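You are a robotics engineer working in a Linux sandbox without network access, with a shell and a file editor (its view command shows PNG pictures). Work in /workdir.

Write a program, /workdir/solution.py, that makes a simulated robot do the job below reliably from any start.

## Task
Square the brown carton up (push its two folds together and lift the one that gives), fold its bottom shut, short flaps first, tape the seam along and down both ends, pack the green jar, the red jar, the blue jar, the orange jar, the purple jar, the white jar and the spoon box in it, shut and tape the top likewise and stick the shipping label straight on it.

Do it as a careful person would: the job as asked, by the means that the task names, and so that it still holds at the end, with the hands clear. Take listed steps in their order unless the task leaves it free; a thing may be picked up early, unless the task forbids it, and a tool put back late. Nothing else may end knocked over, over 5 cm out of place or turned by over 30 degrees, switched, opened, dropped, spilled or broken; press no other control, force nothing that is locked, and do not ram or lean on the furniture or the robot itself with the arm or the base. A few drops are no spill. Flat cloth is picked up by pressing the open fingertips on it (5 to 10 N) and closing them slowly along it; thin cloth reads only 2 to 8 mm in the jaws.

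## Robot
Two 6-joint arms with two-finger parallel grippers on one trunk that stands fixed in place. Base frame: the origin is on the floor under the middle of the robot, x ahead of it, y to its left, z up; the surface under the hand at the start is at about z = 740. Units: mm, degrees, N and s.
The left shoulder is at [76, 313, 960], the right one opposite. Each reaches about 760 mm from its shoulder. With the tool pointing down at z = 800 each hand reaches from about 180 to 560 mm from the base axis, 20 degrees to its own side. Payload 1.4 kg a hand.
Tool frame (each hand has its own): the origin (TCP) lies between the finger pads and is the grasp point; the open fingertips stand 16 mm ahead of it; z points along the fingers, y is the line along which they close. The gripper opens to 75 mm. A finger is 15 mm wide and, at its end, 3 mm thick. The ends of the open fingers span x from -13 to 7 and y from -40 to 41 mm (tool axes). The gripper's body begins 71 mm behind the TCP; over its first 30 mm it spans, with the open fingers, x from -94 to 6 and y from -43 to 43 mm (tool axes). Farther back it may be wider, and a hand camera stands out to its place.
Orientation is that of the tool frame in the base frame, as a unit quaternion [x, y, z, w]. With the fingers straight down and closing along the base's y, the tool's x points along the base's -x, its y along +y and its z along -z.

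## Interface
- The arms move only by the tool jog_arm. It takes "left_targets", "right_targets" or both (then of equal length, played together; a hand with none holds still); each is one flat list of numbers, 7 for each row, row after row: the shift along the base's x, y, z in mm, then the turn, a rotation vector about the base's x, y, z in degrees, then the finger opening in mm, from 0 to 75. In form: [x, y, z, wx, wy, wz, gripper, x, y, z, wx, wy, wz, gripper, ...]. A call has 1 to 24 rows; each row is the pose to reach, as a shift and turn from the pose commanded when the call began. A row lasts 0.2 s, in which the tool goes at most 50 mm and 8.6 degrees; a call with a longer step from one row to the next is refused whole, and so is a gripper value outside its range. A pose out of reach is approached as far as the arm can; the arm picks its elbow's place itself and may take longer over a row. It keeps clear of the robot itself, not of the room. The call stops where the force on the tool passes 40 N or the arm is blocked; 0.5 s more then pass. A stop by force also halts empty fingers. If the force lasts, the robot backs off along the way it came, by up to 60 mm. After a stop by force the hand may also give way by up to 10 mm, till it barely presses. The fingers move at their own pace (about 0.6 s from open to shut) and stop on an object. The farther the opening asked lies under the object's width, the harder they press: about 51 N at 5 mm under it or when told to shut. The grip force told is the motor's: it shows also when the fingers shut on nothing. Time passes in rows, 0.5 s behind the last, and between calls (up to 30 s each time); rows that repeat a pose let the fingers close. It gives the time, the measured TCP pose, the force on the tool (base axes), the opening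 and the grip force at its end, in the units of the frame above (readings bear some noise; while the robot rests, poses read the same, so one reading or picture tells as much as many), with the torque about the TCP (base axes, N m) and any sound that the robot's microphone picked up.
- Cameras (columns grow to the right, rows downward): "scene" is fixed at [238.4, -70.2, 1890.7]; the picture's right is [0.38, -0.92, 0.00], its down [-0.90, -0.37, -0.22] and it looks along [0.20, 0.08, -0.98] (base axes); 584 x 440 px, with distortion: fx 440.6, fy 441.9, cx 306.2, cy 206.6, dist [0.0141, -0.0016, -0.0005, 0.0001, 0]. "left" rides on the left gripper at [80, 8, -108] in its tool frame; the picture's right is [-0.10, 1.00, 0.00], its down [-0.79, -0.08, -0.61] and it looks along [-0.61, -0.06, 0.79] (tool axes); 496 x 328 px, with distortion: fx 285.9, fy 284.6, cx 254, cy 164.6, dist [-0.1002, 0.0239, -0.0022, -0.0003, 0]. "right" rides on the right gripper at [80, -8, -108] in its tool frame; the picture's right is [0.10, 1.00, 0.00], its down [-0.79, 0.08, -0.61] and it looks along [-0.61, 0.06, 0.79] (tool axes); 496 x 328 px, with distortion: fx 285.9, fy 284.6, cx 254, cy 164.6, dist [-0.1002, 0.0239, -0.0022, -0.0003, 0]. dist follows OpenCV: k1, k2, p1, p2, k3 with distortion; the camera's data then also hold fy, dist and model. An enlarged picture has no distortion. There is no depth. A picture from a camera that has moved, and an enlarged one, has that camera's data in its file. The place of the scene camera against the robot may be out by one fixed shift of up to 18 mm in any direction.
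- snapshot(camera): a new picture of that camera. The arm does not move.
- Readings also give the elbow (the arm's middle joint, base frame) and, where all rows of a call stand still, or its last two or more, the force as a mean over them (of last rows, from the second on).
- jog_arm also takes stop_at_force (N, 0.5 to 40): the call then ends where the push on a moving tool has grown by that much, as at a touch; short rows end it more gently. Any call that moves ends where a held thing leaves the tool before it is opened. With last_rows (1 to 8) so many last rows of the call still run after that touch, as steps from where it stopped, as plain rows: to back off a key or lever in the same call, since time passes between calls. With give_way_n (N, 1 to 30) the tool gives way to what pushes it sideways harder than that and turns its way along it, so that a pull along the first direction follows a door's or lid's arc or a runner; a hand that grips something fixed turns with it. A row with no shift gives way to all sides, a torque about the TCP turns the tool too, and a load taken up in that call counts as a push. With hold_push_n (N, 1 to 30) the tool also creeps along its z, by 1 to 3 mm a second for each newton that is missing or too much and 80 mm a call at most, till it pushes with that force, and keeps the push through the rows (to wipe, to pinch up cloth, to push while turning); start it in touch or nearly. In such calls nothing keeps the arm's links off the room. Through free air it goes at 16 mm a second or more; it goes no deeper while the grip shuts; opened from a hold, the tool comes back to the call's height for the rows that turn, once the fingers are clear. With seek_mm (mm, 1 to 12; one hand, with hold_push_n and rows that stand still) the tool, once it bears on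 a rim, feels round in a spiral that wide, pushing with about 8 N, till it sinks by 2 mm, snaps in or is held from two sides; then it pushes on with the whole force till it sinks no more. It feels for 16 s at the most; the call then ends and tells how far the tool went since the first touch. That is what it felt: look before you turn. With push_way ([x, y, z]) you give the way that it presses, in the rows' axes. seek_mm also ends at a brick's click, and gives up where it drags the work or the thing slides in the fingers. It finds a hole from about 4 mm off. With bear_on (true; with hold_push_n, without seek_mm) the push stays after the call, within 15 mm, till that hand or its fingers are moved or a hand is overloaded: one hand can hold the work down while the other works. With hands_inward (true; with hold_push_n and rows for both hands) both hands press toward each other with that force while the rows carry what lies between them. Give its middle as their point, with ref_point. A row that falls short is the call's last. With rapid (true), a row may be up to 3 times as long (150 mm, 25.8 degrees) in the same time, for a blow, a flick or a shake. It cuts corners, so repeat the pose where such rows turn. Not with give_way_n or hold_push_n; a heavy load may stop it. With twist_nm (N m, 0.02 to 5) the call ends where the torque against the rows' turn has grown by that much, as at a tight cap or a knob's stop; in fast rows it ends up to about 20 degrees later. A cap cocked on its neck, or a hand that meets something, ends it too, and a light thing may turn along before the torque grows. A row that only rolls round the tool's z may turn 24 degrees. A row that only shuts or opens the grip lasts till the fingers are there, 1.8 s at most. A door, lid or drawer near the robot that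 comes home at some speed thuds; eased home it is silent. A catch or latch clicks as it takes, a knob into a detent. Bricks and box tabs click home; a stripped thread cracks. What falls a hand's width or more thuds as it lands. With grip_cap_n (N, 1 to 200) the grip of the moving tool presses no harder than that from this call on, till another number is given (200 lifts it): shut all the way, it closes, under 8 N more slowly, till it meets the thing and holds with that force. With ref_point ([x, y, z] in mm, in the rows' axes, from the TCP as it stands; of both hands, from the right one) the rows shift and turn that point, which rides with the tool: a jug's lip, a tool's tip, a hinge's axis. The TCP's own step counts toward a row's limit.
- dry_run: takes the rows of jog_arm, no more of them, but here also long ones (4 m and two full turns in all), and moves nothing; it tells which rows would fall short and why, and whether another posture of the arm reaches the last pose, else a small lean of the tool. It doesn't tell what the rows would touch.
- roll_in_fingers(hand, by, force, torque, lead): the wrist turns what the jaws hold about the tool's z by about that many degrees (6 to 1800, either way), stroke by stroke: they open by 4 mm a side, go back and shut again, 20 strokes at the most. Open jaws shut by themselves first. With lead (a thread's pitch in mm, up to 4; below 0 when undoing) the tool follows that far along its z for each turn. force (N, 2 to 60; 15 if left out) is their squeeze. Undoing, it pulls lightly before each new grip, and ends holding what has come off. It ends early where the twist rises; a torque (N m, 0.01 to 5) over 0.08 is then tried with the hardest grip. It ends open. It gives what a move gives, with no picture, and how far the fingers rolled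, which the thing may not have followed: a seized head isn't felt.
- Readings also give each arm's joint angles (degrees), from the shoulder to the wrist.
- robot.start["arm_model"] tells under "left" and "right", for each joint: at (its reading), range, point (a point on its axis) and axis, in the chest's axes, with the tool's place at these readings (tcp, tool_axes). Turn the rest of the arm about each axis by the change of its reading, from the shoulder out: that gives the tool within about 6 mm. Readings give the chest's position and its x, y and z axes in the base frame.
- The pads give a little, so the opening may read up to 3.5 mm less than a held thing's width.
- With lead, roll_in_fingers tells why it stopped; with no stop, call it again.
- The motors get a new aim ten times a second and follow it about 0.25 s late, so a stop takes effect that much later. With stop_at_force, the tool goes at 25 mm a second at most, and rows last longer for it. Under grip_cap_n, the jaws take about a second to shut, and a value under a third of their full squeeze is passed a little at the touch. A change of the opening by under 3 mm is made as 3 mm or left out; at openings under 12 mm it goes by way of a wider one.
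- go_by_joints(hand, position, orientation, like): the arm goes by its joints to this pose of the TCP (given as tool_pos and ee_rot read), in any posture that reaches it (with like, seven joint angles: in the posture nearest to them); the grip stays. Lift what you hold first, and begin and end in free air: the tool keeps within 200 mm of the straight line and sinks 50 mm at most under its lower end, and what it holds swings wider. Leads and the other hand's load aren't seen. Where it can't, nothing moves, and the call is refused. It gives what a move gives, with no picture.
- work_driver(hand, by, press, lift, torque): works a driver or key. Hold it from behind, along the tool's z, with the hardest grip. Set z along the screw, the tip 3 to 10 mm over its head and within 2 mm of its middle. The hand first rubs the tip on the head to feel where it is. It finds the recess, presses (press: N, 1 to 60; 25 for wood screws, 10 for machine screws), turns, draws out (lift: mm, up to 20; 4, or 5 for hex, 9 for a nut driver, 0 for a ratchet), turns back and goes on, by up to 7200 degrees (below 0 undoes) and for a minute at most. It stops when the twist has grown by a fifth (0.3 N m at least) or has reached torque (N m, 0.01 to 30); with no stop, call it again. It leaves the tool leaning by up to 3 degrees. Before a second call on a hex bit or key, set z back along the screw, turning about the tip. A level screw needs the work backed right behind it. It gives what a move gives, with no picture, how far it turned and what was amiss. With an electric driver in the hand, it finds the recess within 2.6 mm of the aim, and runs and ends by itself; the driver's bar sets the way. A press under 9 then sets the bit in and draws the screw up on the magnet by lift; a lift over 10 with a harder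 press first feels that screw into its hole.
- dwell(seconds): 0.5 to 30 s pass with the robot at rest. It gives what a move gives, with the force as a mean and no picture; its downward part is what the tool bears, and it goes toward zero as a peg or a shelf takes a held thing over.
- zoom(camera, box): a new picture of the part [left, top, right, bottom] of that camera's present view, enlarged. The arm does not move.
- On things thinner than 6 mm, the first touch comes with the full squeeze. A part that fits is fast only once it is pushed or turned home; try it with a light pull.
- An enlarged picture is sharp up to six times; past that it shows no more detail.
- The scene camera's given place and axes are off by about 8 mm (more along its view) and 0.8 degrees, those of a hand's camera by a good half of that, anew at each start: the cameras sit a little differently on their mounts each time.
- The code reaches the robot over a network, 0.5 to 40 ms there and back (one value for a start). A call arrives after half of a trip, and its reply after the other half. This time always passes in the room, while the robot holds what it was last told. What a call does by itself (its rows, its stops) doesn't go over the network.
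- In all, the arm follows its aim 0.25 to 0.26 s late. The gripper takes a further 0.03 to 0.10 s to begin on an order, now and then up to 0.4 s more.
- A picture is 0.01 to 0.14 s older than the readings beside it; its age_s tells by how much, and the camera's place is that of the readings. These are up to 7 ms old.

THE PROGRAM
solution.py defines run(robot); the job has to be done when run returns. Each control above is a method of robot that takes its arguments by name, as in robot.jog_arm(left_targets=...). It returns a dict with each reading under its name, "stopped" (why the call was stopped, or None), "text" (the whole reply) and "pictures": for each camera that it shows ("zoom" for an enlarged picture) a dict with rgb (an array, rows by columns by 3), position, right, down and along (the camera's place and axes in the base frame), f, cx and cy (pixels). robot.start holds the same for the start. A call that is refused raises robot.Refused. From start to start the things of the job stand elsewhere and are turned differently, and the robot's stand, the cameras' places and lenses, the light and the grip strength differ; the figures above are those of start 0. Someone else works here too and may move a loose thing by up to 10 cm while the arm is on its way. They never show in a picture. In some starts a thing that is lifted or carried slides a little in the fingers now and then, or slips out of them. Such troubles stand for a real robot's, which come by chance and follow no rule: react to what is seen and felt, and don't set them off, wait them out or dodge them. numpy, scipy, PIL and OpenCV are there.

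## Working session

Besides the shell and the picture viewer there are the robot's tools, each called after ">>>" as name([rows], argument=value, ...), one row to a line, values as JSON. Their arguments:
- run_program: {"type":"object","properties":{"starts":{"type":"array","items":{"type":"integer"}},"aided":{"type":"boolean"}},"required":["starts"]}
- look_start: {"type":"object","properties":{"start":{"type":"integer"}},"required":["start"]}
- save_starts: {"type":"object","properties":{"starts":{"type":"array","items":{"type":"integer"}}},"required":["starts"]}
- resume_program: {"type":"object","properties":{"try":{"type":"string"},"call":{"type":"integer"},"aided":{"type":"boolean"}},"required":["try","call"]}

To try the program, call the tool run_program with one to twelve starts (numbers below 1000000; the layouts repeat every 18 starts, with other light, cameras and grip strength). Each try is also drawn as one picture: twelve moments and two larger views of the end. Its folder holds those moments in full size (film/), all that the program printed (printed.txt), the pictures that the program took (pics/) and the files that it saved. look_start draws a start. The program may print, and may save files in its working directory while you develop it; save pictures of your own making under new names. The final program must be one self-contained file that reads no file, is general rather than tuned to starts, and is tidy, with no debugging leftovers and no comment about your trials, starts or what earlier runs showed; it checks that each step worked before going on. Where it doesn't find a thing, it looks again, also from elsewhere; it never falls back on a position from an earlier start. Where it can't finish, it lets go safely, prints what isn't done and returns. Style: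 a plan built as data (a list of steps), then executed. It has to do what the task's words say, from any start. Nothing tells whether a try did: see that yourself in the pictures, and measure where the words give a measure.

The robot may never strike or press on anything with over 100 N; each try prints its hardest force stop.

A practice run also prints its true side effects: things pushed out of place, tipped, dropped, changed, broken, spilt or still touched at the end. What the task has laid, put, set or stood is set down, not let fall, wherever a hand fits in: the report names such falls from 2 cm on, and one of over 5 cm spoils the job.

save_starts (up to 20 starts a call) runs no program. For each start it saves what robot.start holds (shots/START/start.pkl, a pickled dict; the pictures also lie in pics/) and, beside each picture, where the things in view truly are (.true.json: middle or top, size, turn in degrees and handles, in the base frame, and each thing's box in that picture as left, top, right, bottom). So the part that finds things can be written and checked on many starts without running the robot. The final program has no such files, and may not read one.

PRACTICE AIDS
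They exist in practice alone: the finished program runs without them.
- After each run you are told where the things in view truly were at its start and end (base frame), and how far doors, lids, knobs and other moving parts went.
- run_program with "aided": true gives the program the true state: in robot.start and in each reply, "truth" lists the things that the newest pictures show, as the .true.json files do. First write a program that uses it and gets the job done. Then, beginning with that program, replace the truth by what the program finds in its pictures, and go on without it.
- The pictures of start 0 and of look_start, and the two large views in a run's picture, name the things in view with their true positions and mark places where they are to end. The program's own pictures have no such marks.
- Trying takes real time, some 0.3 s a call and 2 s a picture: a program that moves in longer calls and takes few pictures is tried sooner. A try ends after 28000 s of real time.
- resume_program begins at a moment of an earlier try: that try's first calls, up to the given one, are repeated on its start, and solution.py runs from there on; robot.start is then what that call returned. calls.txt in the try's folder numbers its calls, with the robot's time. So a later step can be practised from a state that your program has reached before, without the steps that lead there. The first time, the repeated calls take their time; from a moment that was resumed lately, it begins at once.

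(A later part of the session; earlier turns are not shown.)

```bash
cd /workdir; ls; wc -l src/*.py; tail -30 /tmp/off10.txt; cat dev/offs.sh; cat dev/b.sh
```

```text
__pycache__
dev
pics
runs
shots
solution.py
src
start0
   190 src/a_geometry.py
   132 src/b_arm.py
   390 src/c_motion.py
    64 src/d_carton.py
   190 src/e_sight.py
   130 src/f_calibrate.py
   319 src/g_find.py
   179 src/h_survey.py
    51 src/l_handle.py
   365 src/m_fold.py
   217 src/n_tape.py
   178 src/o_pack.py
   112 src/p_label.py
   239 src/q_steps.py
    62 src/r_plan.py
  2818 total
== 3 square the carton up [call 178 t=277 real 0 cpu 0 mem 99]
== 4 stand it bottom up [call 196 t=309 real 2 cpu 3 mem 116]
stand -inf -inf
stand -inf 1.05
carry [380 60 818] [90] {'left': 0, 'right': 2} [np.float64(2.23), np.float64(2.23)]
stand 1.44 1.55
carry [420 60 818] [82] {'left': 0, 'right': 2} [np.float64(2.22), np.float64(2.23)]
stand -inf 1.66
carry [360 60 860] [90] {'left': 0, 'right': 2} [np.float64(1.61), np.float64(2.14)]
== 5 fold the bottom shut [call 224 t=368 real 69 cpu 68 mem 139]
flaps [np.float64(1.97), np.float64(1.97)]
flaps [np.float64(2.02), np.float64(1.89)]
== 6 tape the bottom [call 237 t=412 real 74 cpu 74 mem 139]
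stand -inf -inf
stand -inf 2.13
carry [380 60 860] [124] {'left': 0, 'right': 2} [np.float64(2.2), np.float64(2.22)]
stand -inf 1.25
carry [440 40 860] [159] {'left': 3, 'right': 1} [np.float64(2.17), np.float64(2.21)]
park 30 [321 -306 769] [79]
gun check True [0 0 0]
gun check True [0 0 0]
tape [np.float64(1.93), np.float64(1.92)]
tape the bottom: the right arm cannot reach
   at command_for:398 < play:501 < travel:633 < tape:2196 < tape_seam:2714 < attempt:2803 [272]
FAILED 6 tape the bottom ['the right arm cannot reach']
memory 139 cpu 87
#!/bin/bash
# offs.sh "starts" [first [last]] -> /tmp/offN.txt
cd /workdir; export OMP_NUM_THREADS=1 OPENBLAS_NUM_THREADS=1
echo $1 | tr ' ' '\n' | xargs -P2 -I{} sh -c "python3 dev/off.py {} $2 $3 > /tmp/off{}.txt 2>&1"
#!/bin/bash
# b.sh experiment.py -> solution.py from src modules + aids + experiment
cd /workdir; cat src/[a-y]*.py dev/aid.py "$@" > solution.py; python3 -m py_compile solution.py
```

```bash
cd /workdir; cat src/n_tape.py
```

```text
# ---------------------------------------------------------------------------------------------
# The tape gun. Its frame lies in the middle of the handle, x toward the roller, and z is up
# while it lies on the table.
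# ---------------------------------------------------------------------------------------------

GUN_LEVEL, HANDLE_WIDTH = 29, 22
ROLLER = vec(235, -32, 0)
GUN_BALLS = np.array([(x, 0, 0, 17) for x in (-42, -15, 15, 45)]
                     + [(128.7 + 34 * cos(a), 28.3 + 34 * sin(a), z, 21) for a in range(0, 360, 45) for z in (-9, 9)]
                     + [(x, y, z, 10) for x, y in ((80, -15), (150, -22), (195, -25), (222, -15), (235, -32))
                        for z in (-19, 17)])


def gun_solids(gun):
    return [block(gun, (-58, -11, -GUN_LEVEL), (75, 11, 18)), drum(gun @ shift(128.7, 28.3, -GUN_LEVEL), 54, 60),
            block(gun, (150, -45, -GUN_LEVEL), (248, 10, 26))]


def gun_grasp(turned, lean, reach=30):
    """The tool's pose on the handle; `turned` puts the hand's camera on the roller's side."""
    return shift(reach, 0, -19) @ rot(Y, -np.asarray(lean)) @ rot(Z, 180 * turned) @ DOWN @ shift(0, 0, -TIP)


TAPE_GRASP, TURN_GRASP = gun_grasp(1, 20), gun_grasp(0, 0)


# The stations of a strip up one end, along the seam and down the other end: the roller's way along
# the seam and its height over the lid, the handle's elevation, and the push along and upward.
# At the corners the push turns later than the way, or the roller would be caught under them.
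TAPE_WAY = np.array([
    (-151, -52, 92, 0, 0), (-126, -52, 92, 0, 0), (-126, -52, 92, 7, 0), (-126, -45, 92, 7, 2.5),
    (-126, -15, 90, 6.5, 2.5), (-126, -5, 90, 5, 2.5), (-120, 8, 90, 4.5, 2), (-104, 13, 90, 2.5, 0),
    (-98, 12.5, 90, 2, -7), (-55, 12.5, 90, 1.5, -7.5), (-5, 12.5, 88, 1.5, -7.5), (30, 12.5, 72, 1.5, -7.5),
    (65, 12.5, 54, 1.5, -7.5), (98, 12.5, 46, 1.5, -7), (106, 12.5, 45, 2, -5), (124, 4, 43, 2, -3.5),
    (128, -10, 41, 0, -2.5), (126, -12, 40, -7, -2), (126, -52, 40, -7, -2), (134, -52, 66, -4, 0),
    (161, -42, 66, 0, 0)])
STUCK, CLIMBED, TACKED, CROSSED, ROUNDED, DOWN_END, CUT = 2, 7, 10, 12, 16, 18, 19
ON_FIRST_END = -117


def tape_way(seam):
    """The gun's poses and pushes at the stations; `seam` lies on the shut flaps, x the way of travel."""
    way, up, raised, ahead, upward = TAPE_WAY.T
    guns = seam @ shift(way, 0, up) @ rot(Y, 180 - raised) @ rot(X, -90) @ shift(-ROLLER)
    return guns, along(seam, vec(ahead, 0, upward))


def gun_lifts(grasps):
    """Ways down onto the handle for these tool poses."""
    return shift(0, 0, vec(70, 40, 20, 0)) @ grasps


def gun_access(cell, gun, grasp):
    """The merit of taking or laying the gun at this pose with this grasp."""
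    room = gap(carried(gun, GUN_BALLS), cell.solids('table', GUN))
    joint, free = cell.room('right', gun_lifts(gun @ grasp)[None], 50, without=[GUN])
    return float(merit(joint[0], min(free[0], 2 * room)))


def parking_spots(cell):
    """Where the gun can be laid so that the hand can take it both ways round, the best first."""
    c = choices(turn=range(30, 100, 10), x=range(-90, 91, 30), y=range(-120, 61, 20))
    spots = cell.gun_home @ shift(c.x, c.y, 0) @ rot(Z, c.turn)
    room = gap(carried(spots[:, 0], GUN_BALLS), cell.solids('table', GUN))
    overhang = np.maximum(0, 50 - cell.inside_table(at(spots[:, 0], (128.7, 28.3, 0))))
    cost = 1 - np.clip(room / 30, 0, 1) + overhang / 20 + (np.hypot(c.x, c.y + 120) / 500 + c.turn / 400).ravel()
    ways = np.concatenate([gun_lifts(spots @ grasp) for grasp in (TURN_GRASP, TAPE_GRASP)], 1)
    return [spots[option.number, 0]
            for option in cell.options('right', ways, 50, np.where(room > 8, cost, np.inf), without=[GUN])]


def take_gun(cell, grasp):
    gun = cell.poses[GUN]
    cell.travel('right', gun_lifts(gun @ grasp)[0], 50)
    found = gun_search(cell)([take_view(cell, 'right')], gun, 0)
    print('gun check', found.sure, I(place(found.pose) - place(gun)))  #dbg
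    expect(found.sure and norm(place(found.pose - gun)) < 10, 'the tape gun is no longer where it was')
    pick_up(cell, 'right', Load(GUN, gun_lifts(gun @ grasp), 50, grasp, HANDLE_WIDTH, 4.6, vec(120, 12, 0), GUN_BALLS))


def lay_gun(cell, gun):
    way = gun_lifts(gun @ cell.arms['right'].load.grasp)
    cell.travel('right', way[0])
    put_down(cell, 'right', way, 50, way[:1])


def park_gun(cell, suits=lambda pose: 0):
    """Turns the gun on the table; of the best spots it takes the one that `suits` most."""
    spots = parking_spots(cell)[:30]
    spot = best(*((suits(spot) - number / 100, spot) for number, spot in enumerate(spots)))
    print('park', len(spots), I(place(spot)), I(heading(spot)))  #dbg
    take_gun(cell, TURN_GRASP)
    lay_gun(cell, spot)
    find_gun(cell)


def lid(box):
    """The frame in the middle of the shut upper flaps, x along the seam toward the left hand."""
    return box @ rot(Z, 90 * sides_by_hand(box, SHORT_FLAPS)['left']) @ shift(0, 0, LONG_WALL / 2 + CARD)


def lid_solid(seam):
    return block(seam, (-LONG / 2 - CARD, -SHORT / 2 - CARD, -LONG_WALL), (LONG / 2 + CARD, SHORT / 2 + CARD, 0))


# Fingertips coming down on the lid: their heights and, where each takes one of the long flaps,
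# their opening and the force that the flaps need.
DESCENT, SPREAD, FLAP_SPRINGS = vec(75, 38, 25, 12, 0), vec(66, 66, 54, 46, 42), vec(0, 0, 4, 8, 11)


def press_options(cell, hand, seam, spots, opening, others, count=1):
    """The best ways for fingertips to come down on one of these spots of the lid, clear of the other arm's balls."""
    shut = not np.any(opening)
    c = choices(spot=range(len(spots)), spin=range(0, 360, 30 if shut else 180), lean=range(-60, 61, 15),
                tilt=range(-60, 61, 20) if shut else (0,))
    x, y = np.array(spots, float)[c.spot.astype(int)].transpose(2, 0, 1)
    poses = seam @ shift(x, y, DESCENT) @ rot(X, c.tilt) @ rot(Y, c.lean) @ rot(Z, c.spin) @ DOWN @ shift(-1, 0, -TIP)
    kept = []
    for option in cell.options(hand, poses, opening, np.hypot(c.lean, c.tilt) / 150, without=['carton'],
                               touched=[lid_solid(seam)]):
        if len(kept) >= count and option.merit < kept[count - 1].merit:
            break
        apart = arms_apart(others[::2, None], arm_balls(hand, option.way[::4], np.max(opening))).min()
        if apart > 8:
            kept.append(option._replace(merit=option.merit - max(0, 0.9 - apart / 35)))
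            kept.sort(key=lambda option: -option.merit)
    return kept[:count]


def bear_down(cell, hand, option, force, springs=(0, 0, 0, 0, 0)):
    """From the start of a way, comes down on the lid, which resists with the forces `springs`, and stays there."""
    aims = [Aim(pose, opening, -spring * Z) for pose, opening, spring in zip(option.way, option.opening, springs)]
    cell.move(speed=10, **{hand: [*aims, Aim(None, None, -0.8 * force * Z)]})
    cell.press(hand, -Z, force, most=8)
    cell.st('borne', [hand])  #dbg
    expect(norm(at(cell.arms[hand].pose - option.way[-1], TIP * Z)) < 18, f'the {hand} hand slid off the lid')


def let_up(cell, hand, sideways=0 * Z):
    pose = cell.arms[hand].aim
    cell.move(speed=12, **{hand: [Aim(None), Aim(shift(0, 0, 12) @ pose), Aim(shift(sideways + 60 * Z) @ pose)]})


def plan_tape(cell):
    """The merit of taping the box where it stands, and the left hand's two holds."""
    arm, seam = cell.arms['right'], lid(cell.box)
    guns, _ = tape_way(seam)
    poses = guns @ TAPE_GRASP
    balls = np.concatenate([arm_balls('right', poses, HANDLE_WIDTH), carried(guns, GUN_BALLS)], -2)
    joints = arm.joints_for(poses)
    score = merit(joint_room(joints).min(), min(gap(balls, cell.solids('carton', GUN)).min(),
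                                                arm.trunk_room(joints).min()))
    if np.isfinite(score):
        first = press_options(cell, 'left', seam, [(72, 0), (86, 0)], SPREAD, balls[:TACKED + 1])
        second = press_options(cell, 'left', seam, [(x, -55) for x in (-70, -25, 25)], 0, balls[CROSSED:])
        if first and second:
            return weakest(score, first[0].merit, second[0].merit), (first[0], second[0])
    return -np.inf, None


def tape(cell):
    """Runs a strip over the seam with the gun in the right hand, feeling for the box's two ends.

    The left hand holds the flaps shut till the strip does, then the box, and takes up the roller's push.
    """
    left, right, start = cell.arms['left'], cell.arms['right'], cell.box
    first, second = best(plan_tape(cell))
    ahead = along(lid(start), X)
    print('tape', [o.merit.round(2) for o in (first, second)])  #dbg

    def roll(station, end, share=0, speed=8, hold=1):
        seam = lid(cell.box)
        guns, pushes = (part[station + 1:end + 1] for part in tape_way(seam))
        ways = {'right': [Aim(gun @ TAPE_GRASP, None, push) for gun, push in zip(guns, pushes)]}
        if share:
            ways['left'] = [Aim(None, None, left.force * Z - share * (push @ ahead) * ahead) for push in pushes]
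        cell.move(speed=speed, hold=hold, **ways)
        tape_rep(cell, seam, end, 230 * (end in (TACKED, DOWN_END, CUT)))  #dbg
        return at(inv(seam) @ right.pose, right.contact)

    cell.travel('left', first.way[0], first.opening[0])
    expect_unmoved(cell)
    bear_down(cell, 'left', first, 21, FLAP_SPRINGS)
    cell.or_else = [cell.supposed()]
    cell.set_box(upper=SHUT)
    cell.travel('right', shift(0, 0, 40) @ tape_way(lid(start))[0][0] @ TAPE_GRASP)
    held_rep(cell, 'right', 'at start')  #dbg
    right.contact, cell.sounds = at(inv(TAPE_GRASP), ROLLER), ''
    slid = roll(-1, STUCK, 0.7, speed=10, hold=4)[0] - ON_FIRST_END
    if abs(slid) > 10:
        cell.set_box(shift(slid * ahead) @ cell.box)
        roll(STUCK - 1, STUCK, 0.7, hold=4)
    roll(STUCK, CLIMBED, 0.7, speed=7)
    cell.catch_up('right', Z)
    expect('rip' in cell.sounds, 'the tape did not stick')
    roll(CLIMBED, TACKED, 0.7)
    let_up(cell, 'left', 40 * ahead)
    cell.go_home('left')
    roll(TACKED, CROSSED, speed=9)
    second = second._replace(way=shift(place(cell.box - start)) @ second.way)
    cell.travel('left', second.way[0], 0)
    bear_down(cell, 'left', second, 16)
    for station in (CROSSED, *[ROUNDED - 3] * 4):
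        if roll(station, ROUNDED, 0.6)[2] < -3:
            break
        cell.set_box(shift(14 * ahead) @ cell.box)
    cell.catch_up('right', -Z)
    depth = -roll(ROUNDED, DOWN_END, 0.6)[2]
    roll(DOWN_END, CUT, 0.6)
    roll(CUT, CUT + 1, 0.6)
    right.contact = TIP * Z
    let_up(cell, 'left')
    cell.go_home('left')
    cell.move(speed=15, right=Aim(shift(0, 0, 110) @ right.aim))
    expect('snap' in cell.sounds, 'the tape was not cut')
    expect(depth > 36, 'the tape did not go down the far end')
    cell.taped.add(cell.bottom_up)
```

```bash
cd /workdir; cat src/b_arm.py src/c_motion.py
```

```text
# ---------------------------------------------------------------------------------------------
# The arms: kinematics and shape
# ---------------------------------------------------------------------------------------------

HANDS = ('left', 'right')
OTHER = {'left': 'right', 'right': 'left'}
SIDE = {'left': -1, 'right': 1}
BASE = {hand: vec(60, -300 * side, 960) for hand, side in SIDE.items()}
JOINT_LOW = vec(-148, -88, 2, -88, 2, -118)
JOINT_HIGH = vec(173, 118, 175, 88, 178, 118)
STIFFNESS = vec(300, 330, 250, 12, 12, 10) * 1000
UPPER_ARM, FOREARM, WRIST, WRIST_TO_TCP = 264, vec(-60, 0, 245), 74, vec(44, 0, 166.3)
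LINK_WEIGHTS = ((1, 14.4, (0, 0, 132)), (2, 9.6, (-30, 0, 122)), (3, 4.6, (0, 0, 37)),
                (4, 3.9, (0, 0, 20)), (5, 6.9, (5, 0, 80)))
FLEX_PER_NM = vec(0, 0.05, 0.02, 0.3, 0.3, 0)
PLAY = vec(0, 0.1, 0, 0.1, 0.1, 0.2)
TIP = 16
FINGER_PROFILE = ((1.5, 3, -6), (12, 5.6, -15), (23, 8, -25), (36, 12.5, -36), (48, 17, -47),
                  (60, 21, -66), (71, 24, -93))


def joint_axes(hand):
    side = SIDE[hand]
    return np.array([side * Z, Y, Y, Y, side * X, side * Z])


def link_frames(hand, joints):
    """The frames of the six links, each with its origin on its joint."""
    angles = np.moveaxis(joints - vec(0, 0, 0, 0, 90, 0), -1, 0)
    offsets = (BASE[hand], 20 * X, UPPER_ARM * Z, FOREARM, WRIST * Z, 0 * Z)
    frames, frame = [], np.eye(4)
    for offset, axis, angle in zip(offsets, joint_axes(hand), angles):
        frame = frame @ shift(offset) @ rot(axis, angle)
        frames.append(frame)
    return frames


def forward(hand, joints):
    return link_frames(hand, joints)[5] @ shift(WRIST_TO_TCP)


def inverse(hand, pose):
    """The joint angles for a pose; the elbow angle is negative where it is too far away."""
    wrist = at(pose, -WRIST_TO_TCP) - BASE[hand]
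    swing = atan2(wrist[..., 1], wrist[..., 0])
    local = rot(Z, -swing) @ pose
    lean = np.degrees(np.arcsin(np.clip(-local[..., 1, 2], -1, 1)))
    slope = wrap(atan2(local[..., 0, 2], local[..., 2, 2]) - 120) + 120
    roll = heading(rot(X, -lean) @ rot(Y, -slope) @ local)
    out = np.hypot(wrist[..., 0], wrist[..., 1]) - 20 - WRIST * sin(slope)
    up = wrist[..., 2] - WRIST * cos(slope)
    lower, crank = norm(FOREARM), atan2(-FOREARM[0], FOREARM[2])
    cosine = (out ** 2 + up ** 2 - UPPER_ARM ** 2 - lower ** 2) / (2 * UPPER_ARM * lower)
    bend = np.degrees(np.arccos(np.clip(cosine, -1, 1)))
    shoulder = atan2(out, up) - atan2(lower * sin(bend), UPPER_ARM + lower * cos(bend))
    elbow = np.where(cosine < 1, bend + crank, -100 * cosine)
    side = SIDE[hand]
    return vec(side * swing, shoulder, elbow, slope - shoulder - elbow, 90 + side * lean, side * roll)


def joint_room(joints):
    """Degrees left before the nearest joint limit; a nearly straight elbow counts as one."""
    room = np.minimum(joints - JOINT_LOW, JOINT_HIGH - joints)
    return np.minimum(room.min(-1), (joints[..., 2] - 22) / 2)


def joint_torques(hand, frames, point, force, link=5):
    """What a force at a point of this link does to each joint, in N mm."""
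    torques = [(along(frame, axis) * np.cross(point - place(frame), force)).sum(-1) * (n <= link)
               for n, (frame, axis) in enumerate(zip(frames, joint_axes(hand)))]
    return vec(*torques)


def flex(hand, joints):
    """How far the arm's own weight bends the joints beyond their readings."""
    frames = link_frames(hand, joints)
    torque = sum(joint_torques(hand, frames, at(frames[link], middle), -weight * Z, link)
                 for link, weight, middle in LINK_WEIGHTS) / 1000
    return FLEX_PER_NM * torque + PLAY * np.tanh(torque / 0.1)


def finger_shape():
    """Balls that fill one finger, its inner face at y = 0; the first two are its tip."""
    return np.array([(x, thick / 2, TIP - depth, thick / 2)
                     for depth, thick, back in FINGER_PROFILE
                     for x in np.linspace(7 - thick / 2, back + thick / 2, 2 + int(depth ** 0.5 / 2.4))])


def finger_edges():
    """Points along the four edges of one finger."""
    depths, thick, back = np.array(FINGER_PROFILE).T
    return np.array([(x, y, TIP - depth) for depth in range(0, 72, 4)
                     for x in (7, np.interp(depth, depths, back)) for y in (0, np.interp(depth, depths, thick))])


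FINGER, FINGER_EDGES = finger_shape(), finger_edges()
HAND_BODY = np.array(
    [(x, y, -80, 14) for x in (-81, -56, -31, -6) for y in (-29, 0, 29)]
    + [(x, y, z, 2) for x in (-93, 6) for y in (-41, 41) for z in (-72, -90)]
    + [(-44, 0, z, 29) for z in (-110, -145, -180)] + [(-85, 0, -104, 14)]
    + [(x, 0, -127, 8) for x in (0, 20, 40, 60)] + [(90, 0, -125, 24)], float)
LINK_SHAPES = {1: np.array([(0, 0, z, 42) for z in (90, 180, 264)], float),
               2: np.array([(-60, 0, z, 42) for z in (10, 70, 130, 190, 245)], float),
               3: np.array([(-40, 0, 30, 38), (-65, 0, 74, 40)], float)}
LINK_MARGIN = 26


def finger_balls(opening, first=0):
    """Both fingers in the tool frame, from ball number `first` on."""
    one = FINGER[first:] + np.asarray(opening, float)[..., None, None] * vec(0, 0.5, 0, 0)
    return np.concatenate([one, one * vec(1, -1, 1, 1)], -2)


def body_balls(hand, joints):
    """The arm and the hand without its fingers."""
    frames = link_frames(hand, joints)
    parts = [carried(frames[link], shape) for link, shape in LINK_SHAPES.items()]
    return np.concatenate(parts + [carried(frames[5] @ shift(WRIST_TO_TCP), HAND_BODY)], -2)


def arm_balls(hand, pose, opening):
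    fingers = carried(pose, finger_balls(opening))
    return np.concatenate([body_balls(hand, inverse(hand, pose)), fingers], -2)


def arms_apart(a, b):
    """The room between the balls of two arms; the robot itself keeps a margin round their links."""
    links = sum(map(len, LINK_SHAPES.values()))
    to_links = np.minimum(gap_between(a[..., :links, :], b), gap_between(a, b[..., :links, :]))
    return np.minimum(gap_between(a, b), to_links - LINK_MARGIN)


# ---------------------------------------------------------------------------------------------
# Moving the arms. Aims are true poses; the errors of the readings and the give of the soft
# joints under a load or a wanted push are made up for in the commands.
# ---------------------------------------------------------------------------------------------

Aim = namedtuple('Aim', 'pose opening force', defaults=(None, (0, 0, 0)))
Option = namedtuple('Option', 'merit number way opening')
Load = namedtuple('Load', 'name way opening grasp width weight middle balls')
NO_LOAD = Load(None, None, 0, np.eye(4), 0, 0, 0 * Z, np.zeros((0, 4)))
GUN, FEEDER, LABEL = 'tape gun', 'label feeder', 'label'
ROWS_PER_CALL, ROW_SHIFT, ROW_TURN = 24, 48, 8.3
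GOOD, FAIR = 1.6, 1.0
HOME = vec(-10, -5, 95, 70, 90, 0)
TRUNK = [block(np.eye(4), (-200, -490, 780), (156, 490, 856)), drum(shift(-80, 0, 850), 68, 1000)]
MOUNTS = [drum(shift(base - 110 * Z), 56, 162) for base in BASE.values()]


JOINTS, CAMERA, FOOT = slice(0, 6), slice(6, 12), slice(12, 18)
USUAL_ERRORS = np.r_[np.zeros(16), -0.7, 0]


def foot_error(hand, errors):
    return shift(BASE[hand]) @ twist(errors[..., FOOT]) @ shift(-BASE[hand])


def true_pose(hand, joints, errors):
    """Where the tool is at these readings, given the errors of the joints, the camera and the arm's foot."""
    return foot_error(hand, errors) @ forward(hand, joints + errors[..., JOINTS] + flex(hand, joints))


class Arm:
    """One arm: what it reads, what it was told, and how its readings err."""

    def __init__(self, hand, reply):
        self.hand, self.errors, self.load, self.contact = hand, USUAL_ERRORS, NO_LOAD, TIP * Z
        self.read(reply)
        self.opening, self.mount = 75, inv(self.reading) @ camera_pose(reply['pictures'][hand])
        self.sight = HandView(self, reply['pictures'][hand])
        self.accept()
        self.stopped = False

    def read(self, reply):
        self.joints = np.delete(np.array(reply[self.hand + '_joint angles'], float), 2)
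        self.reading = shift(reply[self.hand + '_tool_pos'])
        self.reading[:3, :3] = Rotation.from_quat(reply[self.hand + '_ee_rot']).as_matrix()
        self.width = reply[self.hand + '_width']

    def accept(self):
        """After a stop the robot takes the measured pose as the commanded one."""
        self.command, self.aim, self.force, self.stopped = self.reading, self.pose, np.zeros(3), True

    @property
    def pose(self):
        rounding = place(self.reading) - place(forward(self.hand, self.joints))
        return shift(rounding) @ true_pose(self.hand, self.joints, self.errors)

    def joints_for(self, pose):
        return inverse(self.hand, inv(foot_error(self.hand, self.errors)) @ pose) - self.errors[JOINTS]

    def pose_for(self, joints):
        return foot_error(self.hand, self.errors) @ forward(self.hand, joints + self.errors[JOINTS])

    def lead(self, joints, force):
        """How far the command must lead the joints to bear the load and push with this force."""
        frames = link_frames(self.hand, joints)
        tool = frames[5] @ shift(WRIST_TO_TCP)
        torque = (joint_torques(self.hand, frames, at(tool, self.contact), force)
                  + joint_torques(self.hand, frames, at(tool @ inv(self.load.grasp), self.load.middle), self.load.weight * Z))
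        return np.degrees(torque / STIFFNESS)

    def command_for(self, pose, force):
        joints = self.joints_for(pose)
        joints = joints - flex(self.hand, joints)
        joints = joints + self.lead(joints, force)
        if (joints < JOINT_LOW).any() or (joints > JOINT_HIGH).any():
            raise Trouble(f'the {self.hand} arm cannot reach')
        return forward(self.hand, joints)

    def push(self):
        """The force that the contact point exerts, from how far the joints trail the command."""
        idle = self.lead(self.joints, np.zeros(3))
        trail = inverse(self.hand, self.command) - self.joints - idle
        return np.linalg.lstsq((self.lead(self.joints, np.eye(3)) - idle).T, trail, rcond=None)[0]

    def trunk_room(self, joints):
        """The room from the trunk as the robot itself reckons it, by its readings."""
        return gap(arm_balls(self.hand, forward(self.hand, joints), 75)[..., 3:, :], TRUNK + MOUNTS) - 14

    def balls(self, pose=None, opening=None):
        pose = self.aim if pose is None else pose
        own = arm_balls(self.hand, pose, self.opening if opening is None else opening)
        return np.concatenate([own, carried(pose @ inv(self.load.grasp), self.load.balls)], -2)


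class Cell:
    """The robot in its room."""

    def __init__(self, robot):
        self.robot = robot
        self.arms = {hand: Arm(hand, robot.start) for hand in HANDS}
        self.things = {'table': [block(np.eye(4), (-300, -1500, 600), (1500, 1500, TABLE))], 'robot': TRUNK}
        self.flat, self.sleeve, self.opened = None, None, FLAT_ANGLE
        self.box, self.or_else, self.upper, self.lower, self.bottom_up = None, [], UPRIGHT, UPRIGHT, False
        self.poses, self.packed, self.handled, self.taped, self.sounds = {}, [], set(), set(), ''
        self.gun_home = self.board = self.table = self.scene = self.survey = None
        self.scene_error = np.eye(4)

    def call(self, control, **arguments):
        reply = getattr(self.robot, control)(**arguments)
        self.sounds += ' '.join(re.findall('heard.*', reply['text']))
        if 'left_joint angles' in reply:
            for arm in self.arms.values():
                arm.read(reply)
        return reply

    def set_box(self, pose=None, upper=None):
        """Notes where the box is and how its flaps stand; a box that is turned over swaps its two ends."""
        self.box = self.box if pose is None else pose
        self.upper = self.upper if upper is None else tuple(upper)
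        if self.box[2, 2] < -0.5:
            self.box, self.upper, self.lower = self.box @ rot(X, 180), self.lower, self.upper
            self.bottom_up = not self.bottom_up
        self.things['carton'] = box_solids(self.box, self.upper, self.lower)

    def set_sleeve(self, base, angle):
        self.sleeve, self.opened, self.things['carton'] = base, angle, sleeve_solids(base, angle)

    def set_thing(self, name, pose):
        solids = gun_solids(pose) if name == GUN else feeder_solids(pose) if name == FEEDER else item_solids(name, pose)
        self.poses[name], self.things[name] = pose, solids

    def points(self, name):
        return np.vstack([corners(solid) for solid in self.things[name]])

    def inside_table(self, points):
        """How far points lie inside the part of the table that is known: from its edge to the farthest things."""
        return np.minimum(points[..., :2] - self.table[0], self.table[1] - points[..., :2]).min(-1)

    def supposed(self, without=(), box=None, upper=None):
        """A copy to plan with: without some things, or with the box or its flaps set otherwise."""
        cell = copy.copy(self)
        cell.things = {name: solids for name, solids in self.things.items() if name not in without}
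        cell.poses, cell.or_else = dict(self.poses), []
        if box is not None or upper is not None:
            cell.set_box(box, upper)
        return cell

    def solids(self, *without):
        return [solid for name, parts in self.things.items() if name not in without for solid in parts]

    def move(self, speed=30, hold=0, stop_at_force=None, **ways):
        """Takes each named hand through its aims, in step with the other, at `speed` mm a row.

        Tells whether a touch ended the move; any other stop is trouble.
        """
        ways = {hand: [way] if isinstance(way, Aim) else list(way) for hand, way in ways.items()}
        now = {hand: Aim(self.arms[hand].aim, self.arms[hand].opening, self.arms[hand].force)
               for hand in ways}
        rows = []
        for aims in zip(*ways.values()):
            goal = {hand: Aim(now[hand].pose if aim.pose is None else aim.pose,
                              now[hand].opening if aim.opening is None else aim.opening,
                              np.asarray(aim.force, float)) for hand, aim in zip(ways, aims)}
            count = max(max(norm(place(goal[hand].pose) - place(now[hand].pose)) / speed,
                            norm(turn_between(now[hand].pose, goal[hand].pose)) / min(7.5, speed / 3),
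                            norm(goal[hand].force - now[hand].force) / 4, 1) for hand in ways)
            for share in np.linspace(0, 1, int(count + 0.99) + 1)[1:]:
                rows.append({hand: Aim(blend(now[hand].pose, goal[hand].pose, share), goal[hand].opening,
                                       now[hand].force + share * (goal[hand].force - now[hand].force))
                             for hand in ways})
            now = goal
        return self.play(rows + rows[-1:] * hold, stop_at_force)

    def play(self, rows, stop_at_force=None):
        """Sends rows of aims to the robot, adding rows wherever a step would be too long."""
        hands = list(rows[0])
        commands, last = [], {hand: self.arms[hand].command for hand in hands}
        for row in rows:
            goal = {hand: self.arms[hand].command_for(aim.pose, aim.force) for hand, aim in row.items()}
            count = max(max(norm(place(goal[hand]) - place(last[hand])) / ROW_SHIFT,
                            norm(turn_between(last[hand], goal[hand])) / ROW_TURN) for hand in hands)
            commands += [(row, {hand: blend(last[hand], goal[hand], share) for hand in hands})
                         for share in np.linspace(0, 1, int(count) + 2)[1:]]
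            last = goal
        options = {'stop_at_force': stop_at_force} if stop_at_force else {}
        for first in range(0, len(commands), ROWS_PER_CALL):
            part = commands[first:first + ROWS_PER_CALL]
            for hand in hands:
                start = self.arms[hand].command
                options[hand + '_targets'] = [
                    float(number) for row, poses in part for number in
                    (*place(poses[hand] - start), *turn_between(start, poses[hand]), row[hand].opening)]
            reply = self.call('jog_arm', **options)
            row, poses = part[-1]
            for hand in hands:
                arm = self.arms[hand]
                (arm.aim, arm.opening, arm.force), arm.command = row[hand], poses[hand]
            if reply['stopped'] or re.search('commanded pose is now|out of reach', reply['text']):
                for hand in hands:
                    self.arms[hand].accept()
                if stop_at_force and 'limit' not in str(reply['stopped']):
                    return True
                raise Trouble(reply['stopped'] or 'an arm fell short of its aim')
        return False

    def felt(self, hand):
        """The mean force that a resting hand exerts on its surroundings, less what it carries."""
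        reply = self.call('dwell', seconds=0.6)
        return -np.array(reply[hand + '_mean force']) - self.arms[hand].load.weight * Z

    def press(self, hand, direction, force, most=20):
        """Creeps on in this direction until the hand presses with the force; tells how far it went."""
        arm, gone = self.arms[hand], 0
        while gone < most and (missing := force - self.felt(hand) @ direction) > 0:
            step = np.clip(missing / 3, 0.7, 2)
            gone += step
            self.move(**{hand: Aim(shift(step * direction) @ arm.aim, None, arm.force)})
        return gone

    def catch_up(self, hand, direction):
        """Where the contact point has been held back from its aim, goes on in this direction till it is there."""
        arm = self.arms[hand]
        goal = at(arm.aim, arm.contact)
        for _ in range(3):
            behind = (goal - at(arm.pose, arm.contact)) @ direction
            print('behind', round(behind, 1), end=' ')  #dbg
            if behind < 6:
                break
            self.move(speed=8, hold=1, **{hand: Aim(shift(min(behind, 10) * direction) @ arm.aim, None, arm.force)})

    def grip(self, hand, opening):
        arm = self.arms[hand]
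        self.move(hold=3, **{hand: Aim(None, opening, arm.force)})
        return arm.width

    def room(self, hand, poses, opening, without=(), touched=(), pushed=()):
        """Joint room (degrees) and free room (mm) of ways (n, k, 4, 4) for one hand.

        Things named in `without` are left out. The fingertips may reach the solids in `touched`,
        the whole fingers those in `pushed`.
        """
        arm = self.arms[hand]
        joints = arm.joints_for(poses)
        joint = joint_room(joints).min(-1)
        free, opening = np.full(len(poses), -99.0), np.broadcast_to(opening, poses.shape[:2])
        solids, near = self.solids('table', *without), [*touched, *self.things['table']]
        for part in portions(np.flatnonzero(joint > 3), 400 // poses.shape[1]):
            tools = poses[part]
            body = body_balls(hand, inverse(hand, tools))
            free[part] = np.min([gap(body, [*solids, *near, *pushed]), arm.trunk_room(joints[part]),
                                 gap(carried(tools, finger_balls(opening[part])), solids),
                                 3 * gap(carried(tools, finger_balls(opening[part], 6)), near)], 0).min(-1)
        return joint, free

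    def options(self, hand, poses, opening, cost=0, **scene):
        """The feasible ones of several ways (n, k, 4, 4) for one hand, the best first."""
        merits = merit(*self.room(hand, poses, opening, **scene)) - np.ravel(cost)
        opening = np.broadcast_to(opening, poses.shape[:2])
        return [Option(merits[n], n, poses[n], opening[n]) for n in np.argsort(-merits) if np.isfinite(merits[n])]

    def pair(self, left=None, right=None):
        """The best options for two hands that keep apart, and their merit; a hand with none stands still."""
        options = {hand: given[:40] if given is not None else
                   [Option(2.3, 0, self.arms[hand].aim[None], self.arms[hand].opening)]
                   for hand, given in zip(HANDS, (left, right))}
        balls = {hand: [arm_balls(hand, option.way, option.opening) for option in options[hand]] for hand in HANDS}
        sums = sorted(((weakest(a.merit, b.merit), i, j) for i, a in enumerate(options['left'])
                       for j, b in enumerate(options['right'])), reverse=True)
        record, picks = -np.inf, None
        for total, i, j in sums[:600]:
            if total <= record:
                break
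            apart = arms_apart(balls['left'][i], balls['right'][j]).min()
            if apart > 6 and (score := total - max(0, 0.7 - apart / 35)) > record:
                record, picks = score, {'left': options['left'][i], 'right': options['right'][j]}
        return record, picks

    def choose(self, hand, poses, opening, cost=0, **scene):
        """The best of several ways for one hand, with the other standing still."""
        return best(self.pair(**{hand: self.options(hand, poses, opening, cost, **scene)}))[hand]

    def travel(self, hand, pose, opening=None, without=()):
        """Takes a hand to a pose by a way that keeps clear of everything known, slowly where that is near."""
        arm = self.arms[hand]
        opening = arm.opening if opening is None else opening
        solids, other = self.solids(*without), self.arms[OTHER[hand]].balls()

        def clearance(joints):
            balls = arm.balls(arm.pose_for(joints), max(opening, arm.opening))
            return np.min([gap(balls, solids), arms_apart(balls, other) - 5, arm.trunk_room(joints)], 0)

        ends = np.array([arm.aim, pose])
        raised = shift(0, 0, vec(0, 50, 110, 190))[:, None] @ ends
        backed = ends @ shift(0, 0, vec(-40, -100))[:, None]
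        plain = np.vstack([arm.joints_for(np.concatenate([raised, backed]).reshape(-1, 4, 4)), HOME])
        for wanted, count in ((30, 25), (15, 25), (5, 25), (5, 150)):
            corners = find_way(scatter(plain, count), clearance, wanted)
            if corners is not None:
                break
        expect(corners is not None, f'no free way for the {hand} arm')
        rows = []
        for a, b in zip(corners, corners[1:]):
            joints = np.linspace(a, b, 30)
            poses, pace = arm.pose_for(joints), np.clip(0.8 * clearance(joints), 9, 25 if arm.load.weight else 40)
            spans = np.maximum(norm(np.diff(place(poses), axis=0)) / pace[1:],
                               norm(turn_between(poses[:-1], poses[1:])) / np.minimum(pace[1:] / 3, 7.5))
            times = np.r_[0, np.cumsum(spans + 1e-6)]
            shares = np.interp(np.linspace(0, times[-1], int(times[-1]) + 2)[1:], times, np.linspace(0, 1, 30))
            poses = arm.pose_for(a + (b - a) * np.r_[shares, 1][:, None])
            rows += [{hand: Aim(step, opening, np.zeros(3))} for step in poses]
        self.play(rows)

    def go_home(self, *hands):
        for hand in hands:
            self.travel(hand, self.arms[hand].pose_for(HOME))
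            if self.arms[hand].stopped:
                self.renew_command(hand)

    def renew_command(self, hand):
        """Gives the command as a whole pose: rows only tell changes, and a stop leaves it in doubt."""
        arm = self.arms[hand]
        before = place(arm.reading - arm.command), turn_between(arm.command, arm.reading)  #dbg
        self.call('go_by_joints', hand=hand, position=place(arm.command).tolist(),
                  orientation=Rotation.from_matrix(arm.command[:3, :3]).as_quat().tolist(),
                  like=np.insert(arm.joints, 2, 0).tolist())
        print('renewed', hand, *before, place(arm.reading - arm.command), turn_between(arm.command, arm.reading))  #dbg
        arm.stopped = False


def scatter(nodes, count):
    """These joint-space nodes, with more of them round the first two and between those and the home posture."""
    middles = np.array([nodes[0], nodes[1], *[(nodes[0] + nodes[1] + HOME) / 3] * 3, (nodes[0] + nodes[1]) / 2])
    spread = np.random.default_rng(0).normal(0, vec(10, 10, 25, 25, 25, 15)[:, None], (count, 6, 6))
    return np.vstack([nodes, *(middles + spread)])


def find_way(nodes, clearance, wanted):
    """The shortest chain of joint-space nodes from node 0 to node 1 that has enough room.

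    Near the two ends, which may lie close to things, the room only has to grow steadily.
    """
    weights, ends = vec(1, 1, 1, 0.5, 0.5, 0.3), nodes[:2]
    at_ends, checked = clearance(ends) - 3, set()

    def roomy(joints):
        from_ends = norm((joints[:, None] - ends) * weights)
        return clearance(joints) >= np.minimum(wanted, (at_ends + from_ends * wanted / 12).min(-1))

    nodes = np.vstack([ends, nodes[2:][(joint_room(nodes[2:]) > 4) & roomy(nodes[2:])]])
    lengths = norm((nodes[:, None] - nodes) * weights)
    costs = 10 + lengths + lengths ** 2 * len(nodes) / 50000
    for _ in range(100 + len(nodes)):
        total, before = sparse.csgraph.dijkstra(costs, indices=1, return_predecessors=True)
        if not np.isfinite(total[0]):
            return None
        chain = [0]
        while chain[-1] != 1:
            chain.append(before[chain[-1]])
        edges = set(zip(chain, chain[1:])) - checked
        blocked = [(a, b) for a, b in edges if not roomy(np.linspace(nodes[a], nodes[b], 5 + int(lengths[a, b] / 1.5))).all()]
        if not blocked:
            return nodes[chain]
        checked |= edges
        for a, b in blocked:
            costs[a, b] = costs[b, a] = np.inf
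    return None


def merit(joint, free):
    """How good a way with this joint room and free room is; about 2 where both are ample."""
    score = np.interp(joint, (3, 6, 12), (-0.5, 0.5, 1)) + np.minimum(free / 15, 1)
    score = score + (np.minimum(joint, 30) + np.minimum(free, 40)) / 300
    return np.where((joint > 3) & (free > 0), score, -np.inf)


def weakest(*merits):
    """The merit of several ways that are all needed."""
    return (min(merits) + sum(merits) / len(merits)) / 2


def top(scored):
    """The (merit, plan) pair with the highest merit."""
    return max(scored, key=lambda entry: entry[0], default=(-np.inf, None))


def best(*scored):
    score, plan = top(scored)
    expect(np.isfinite(score), 'there is no room for the hands')
    return plan
```

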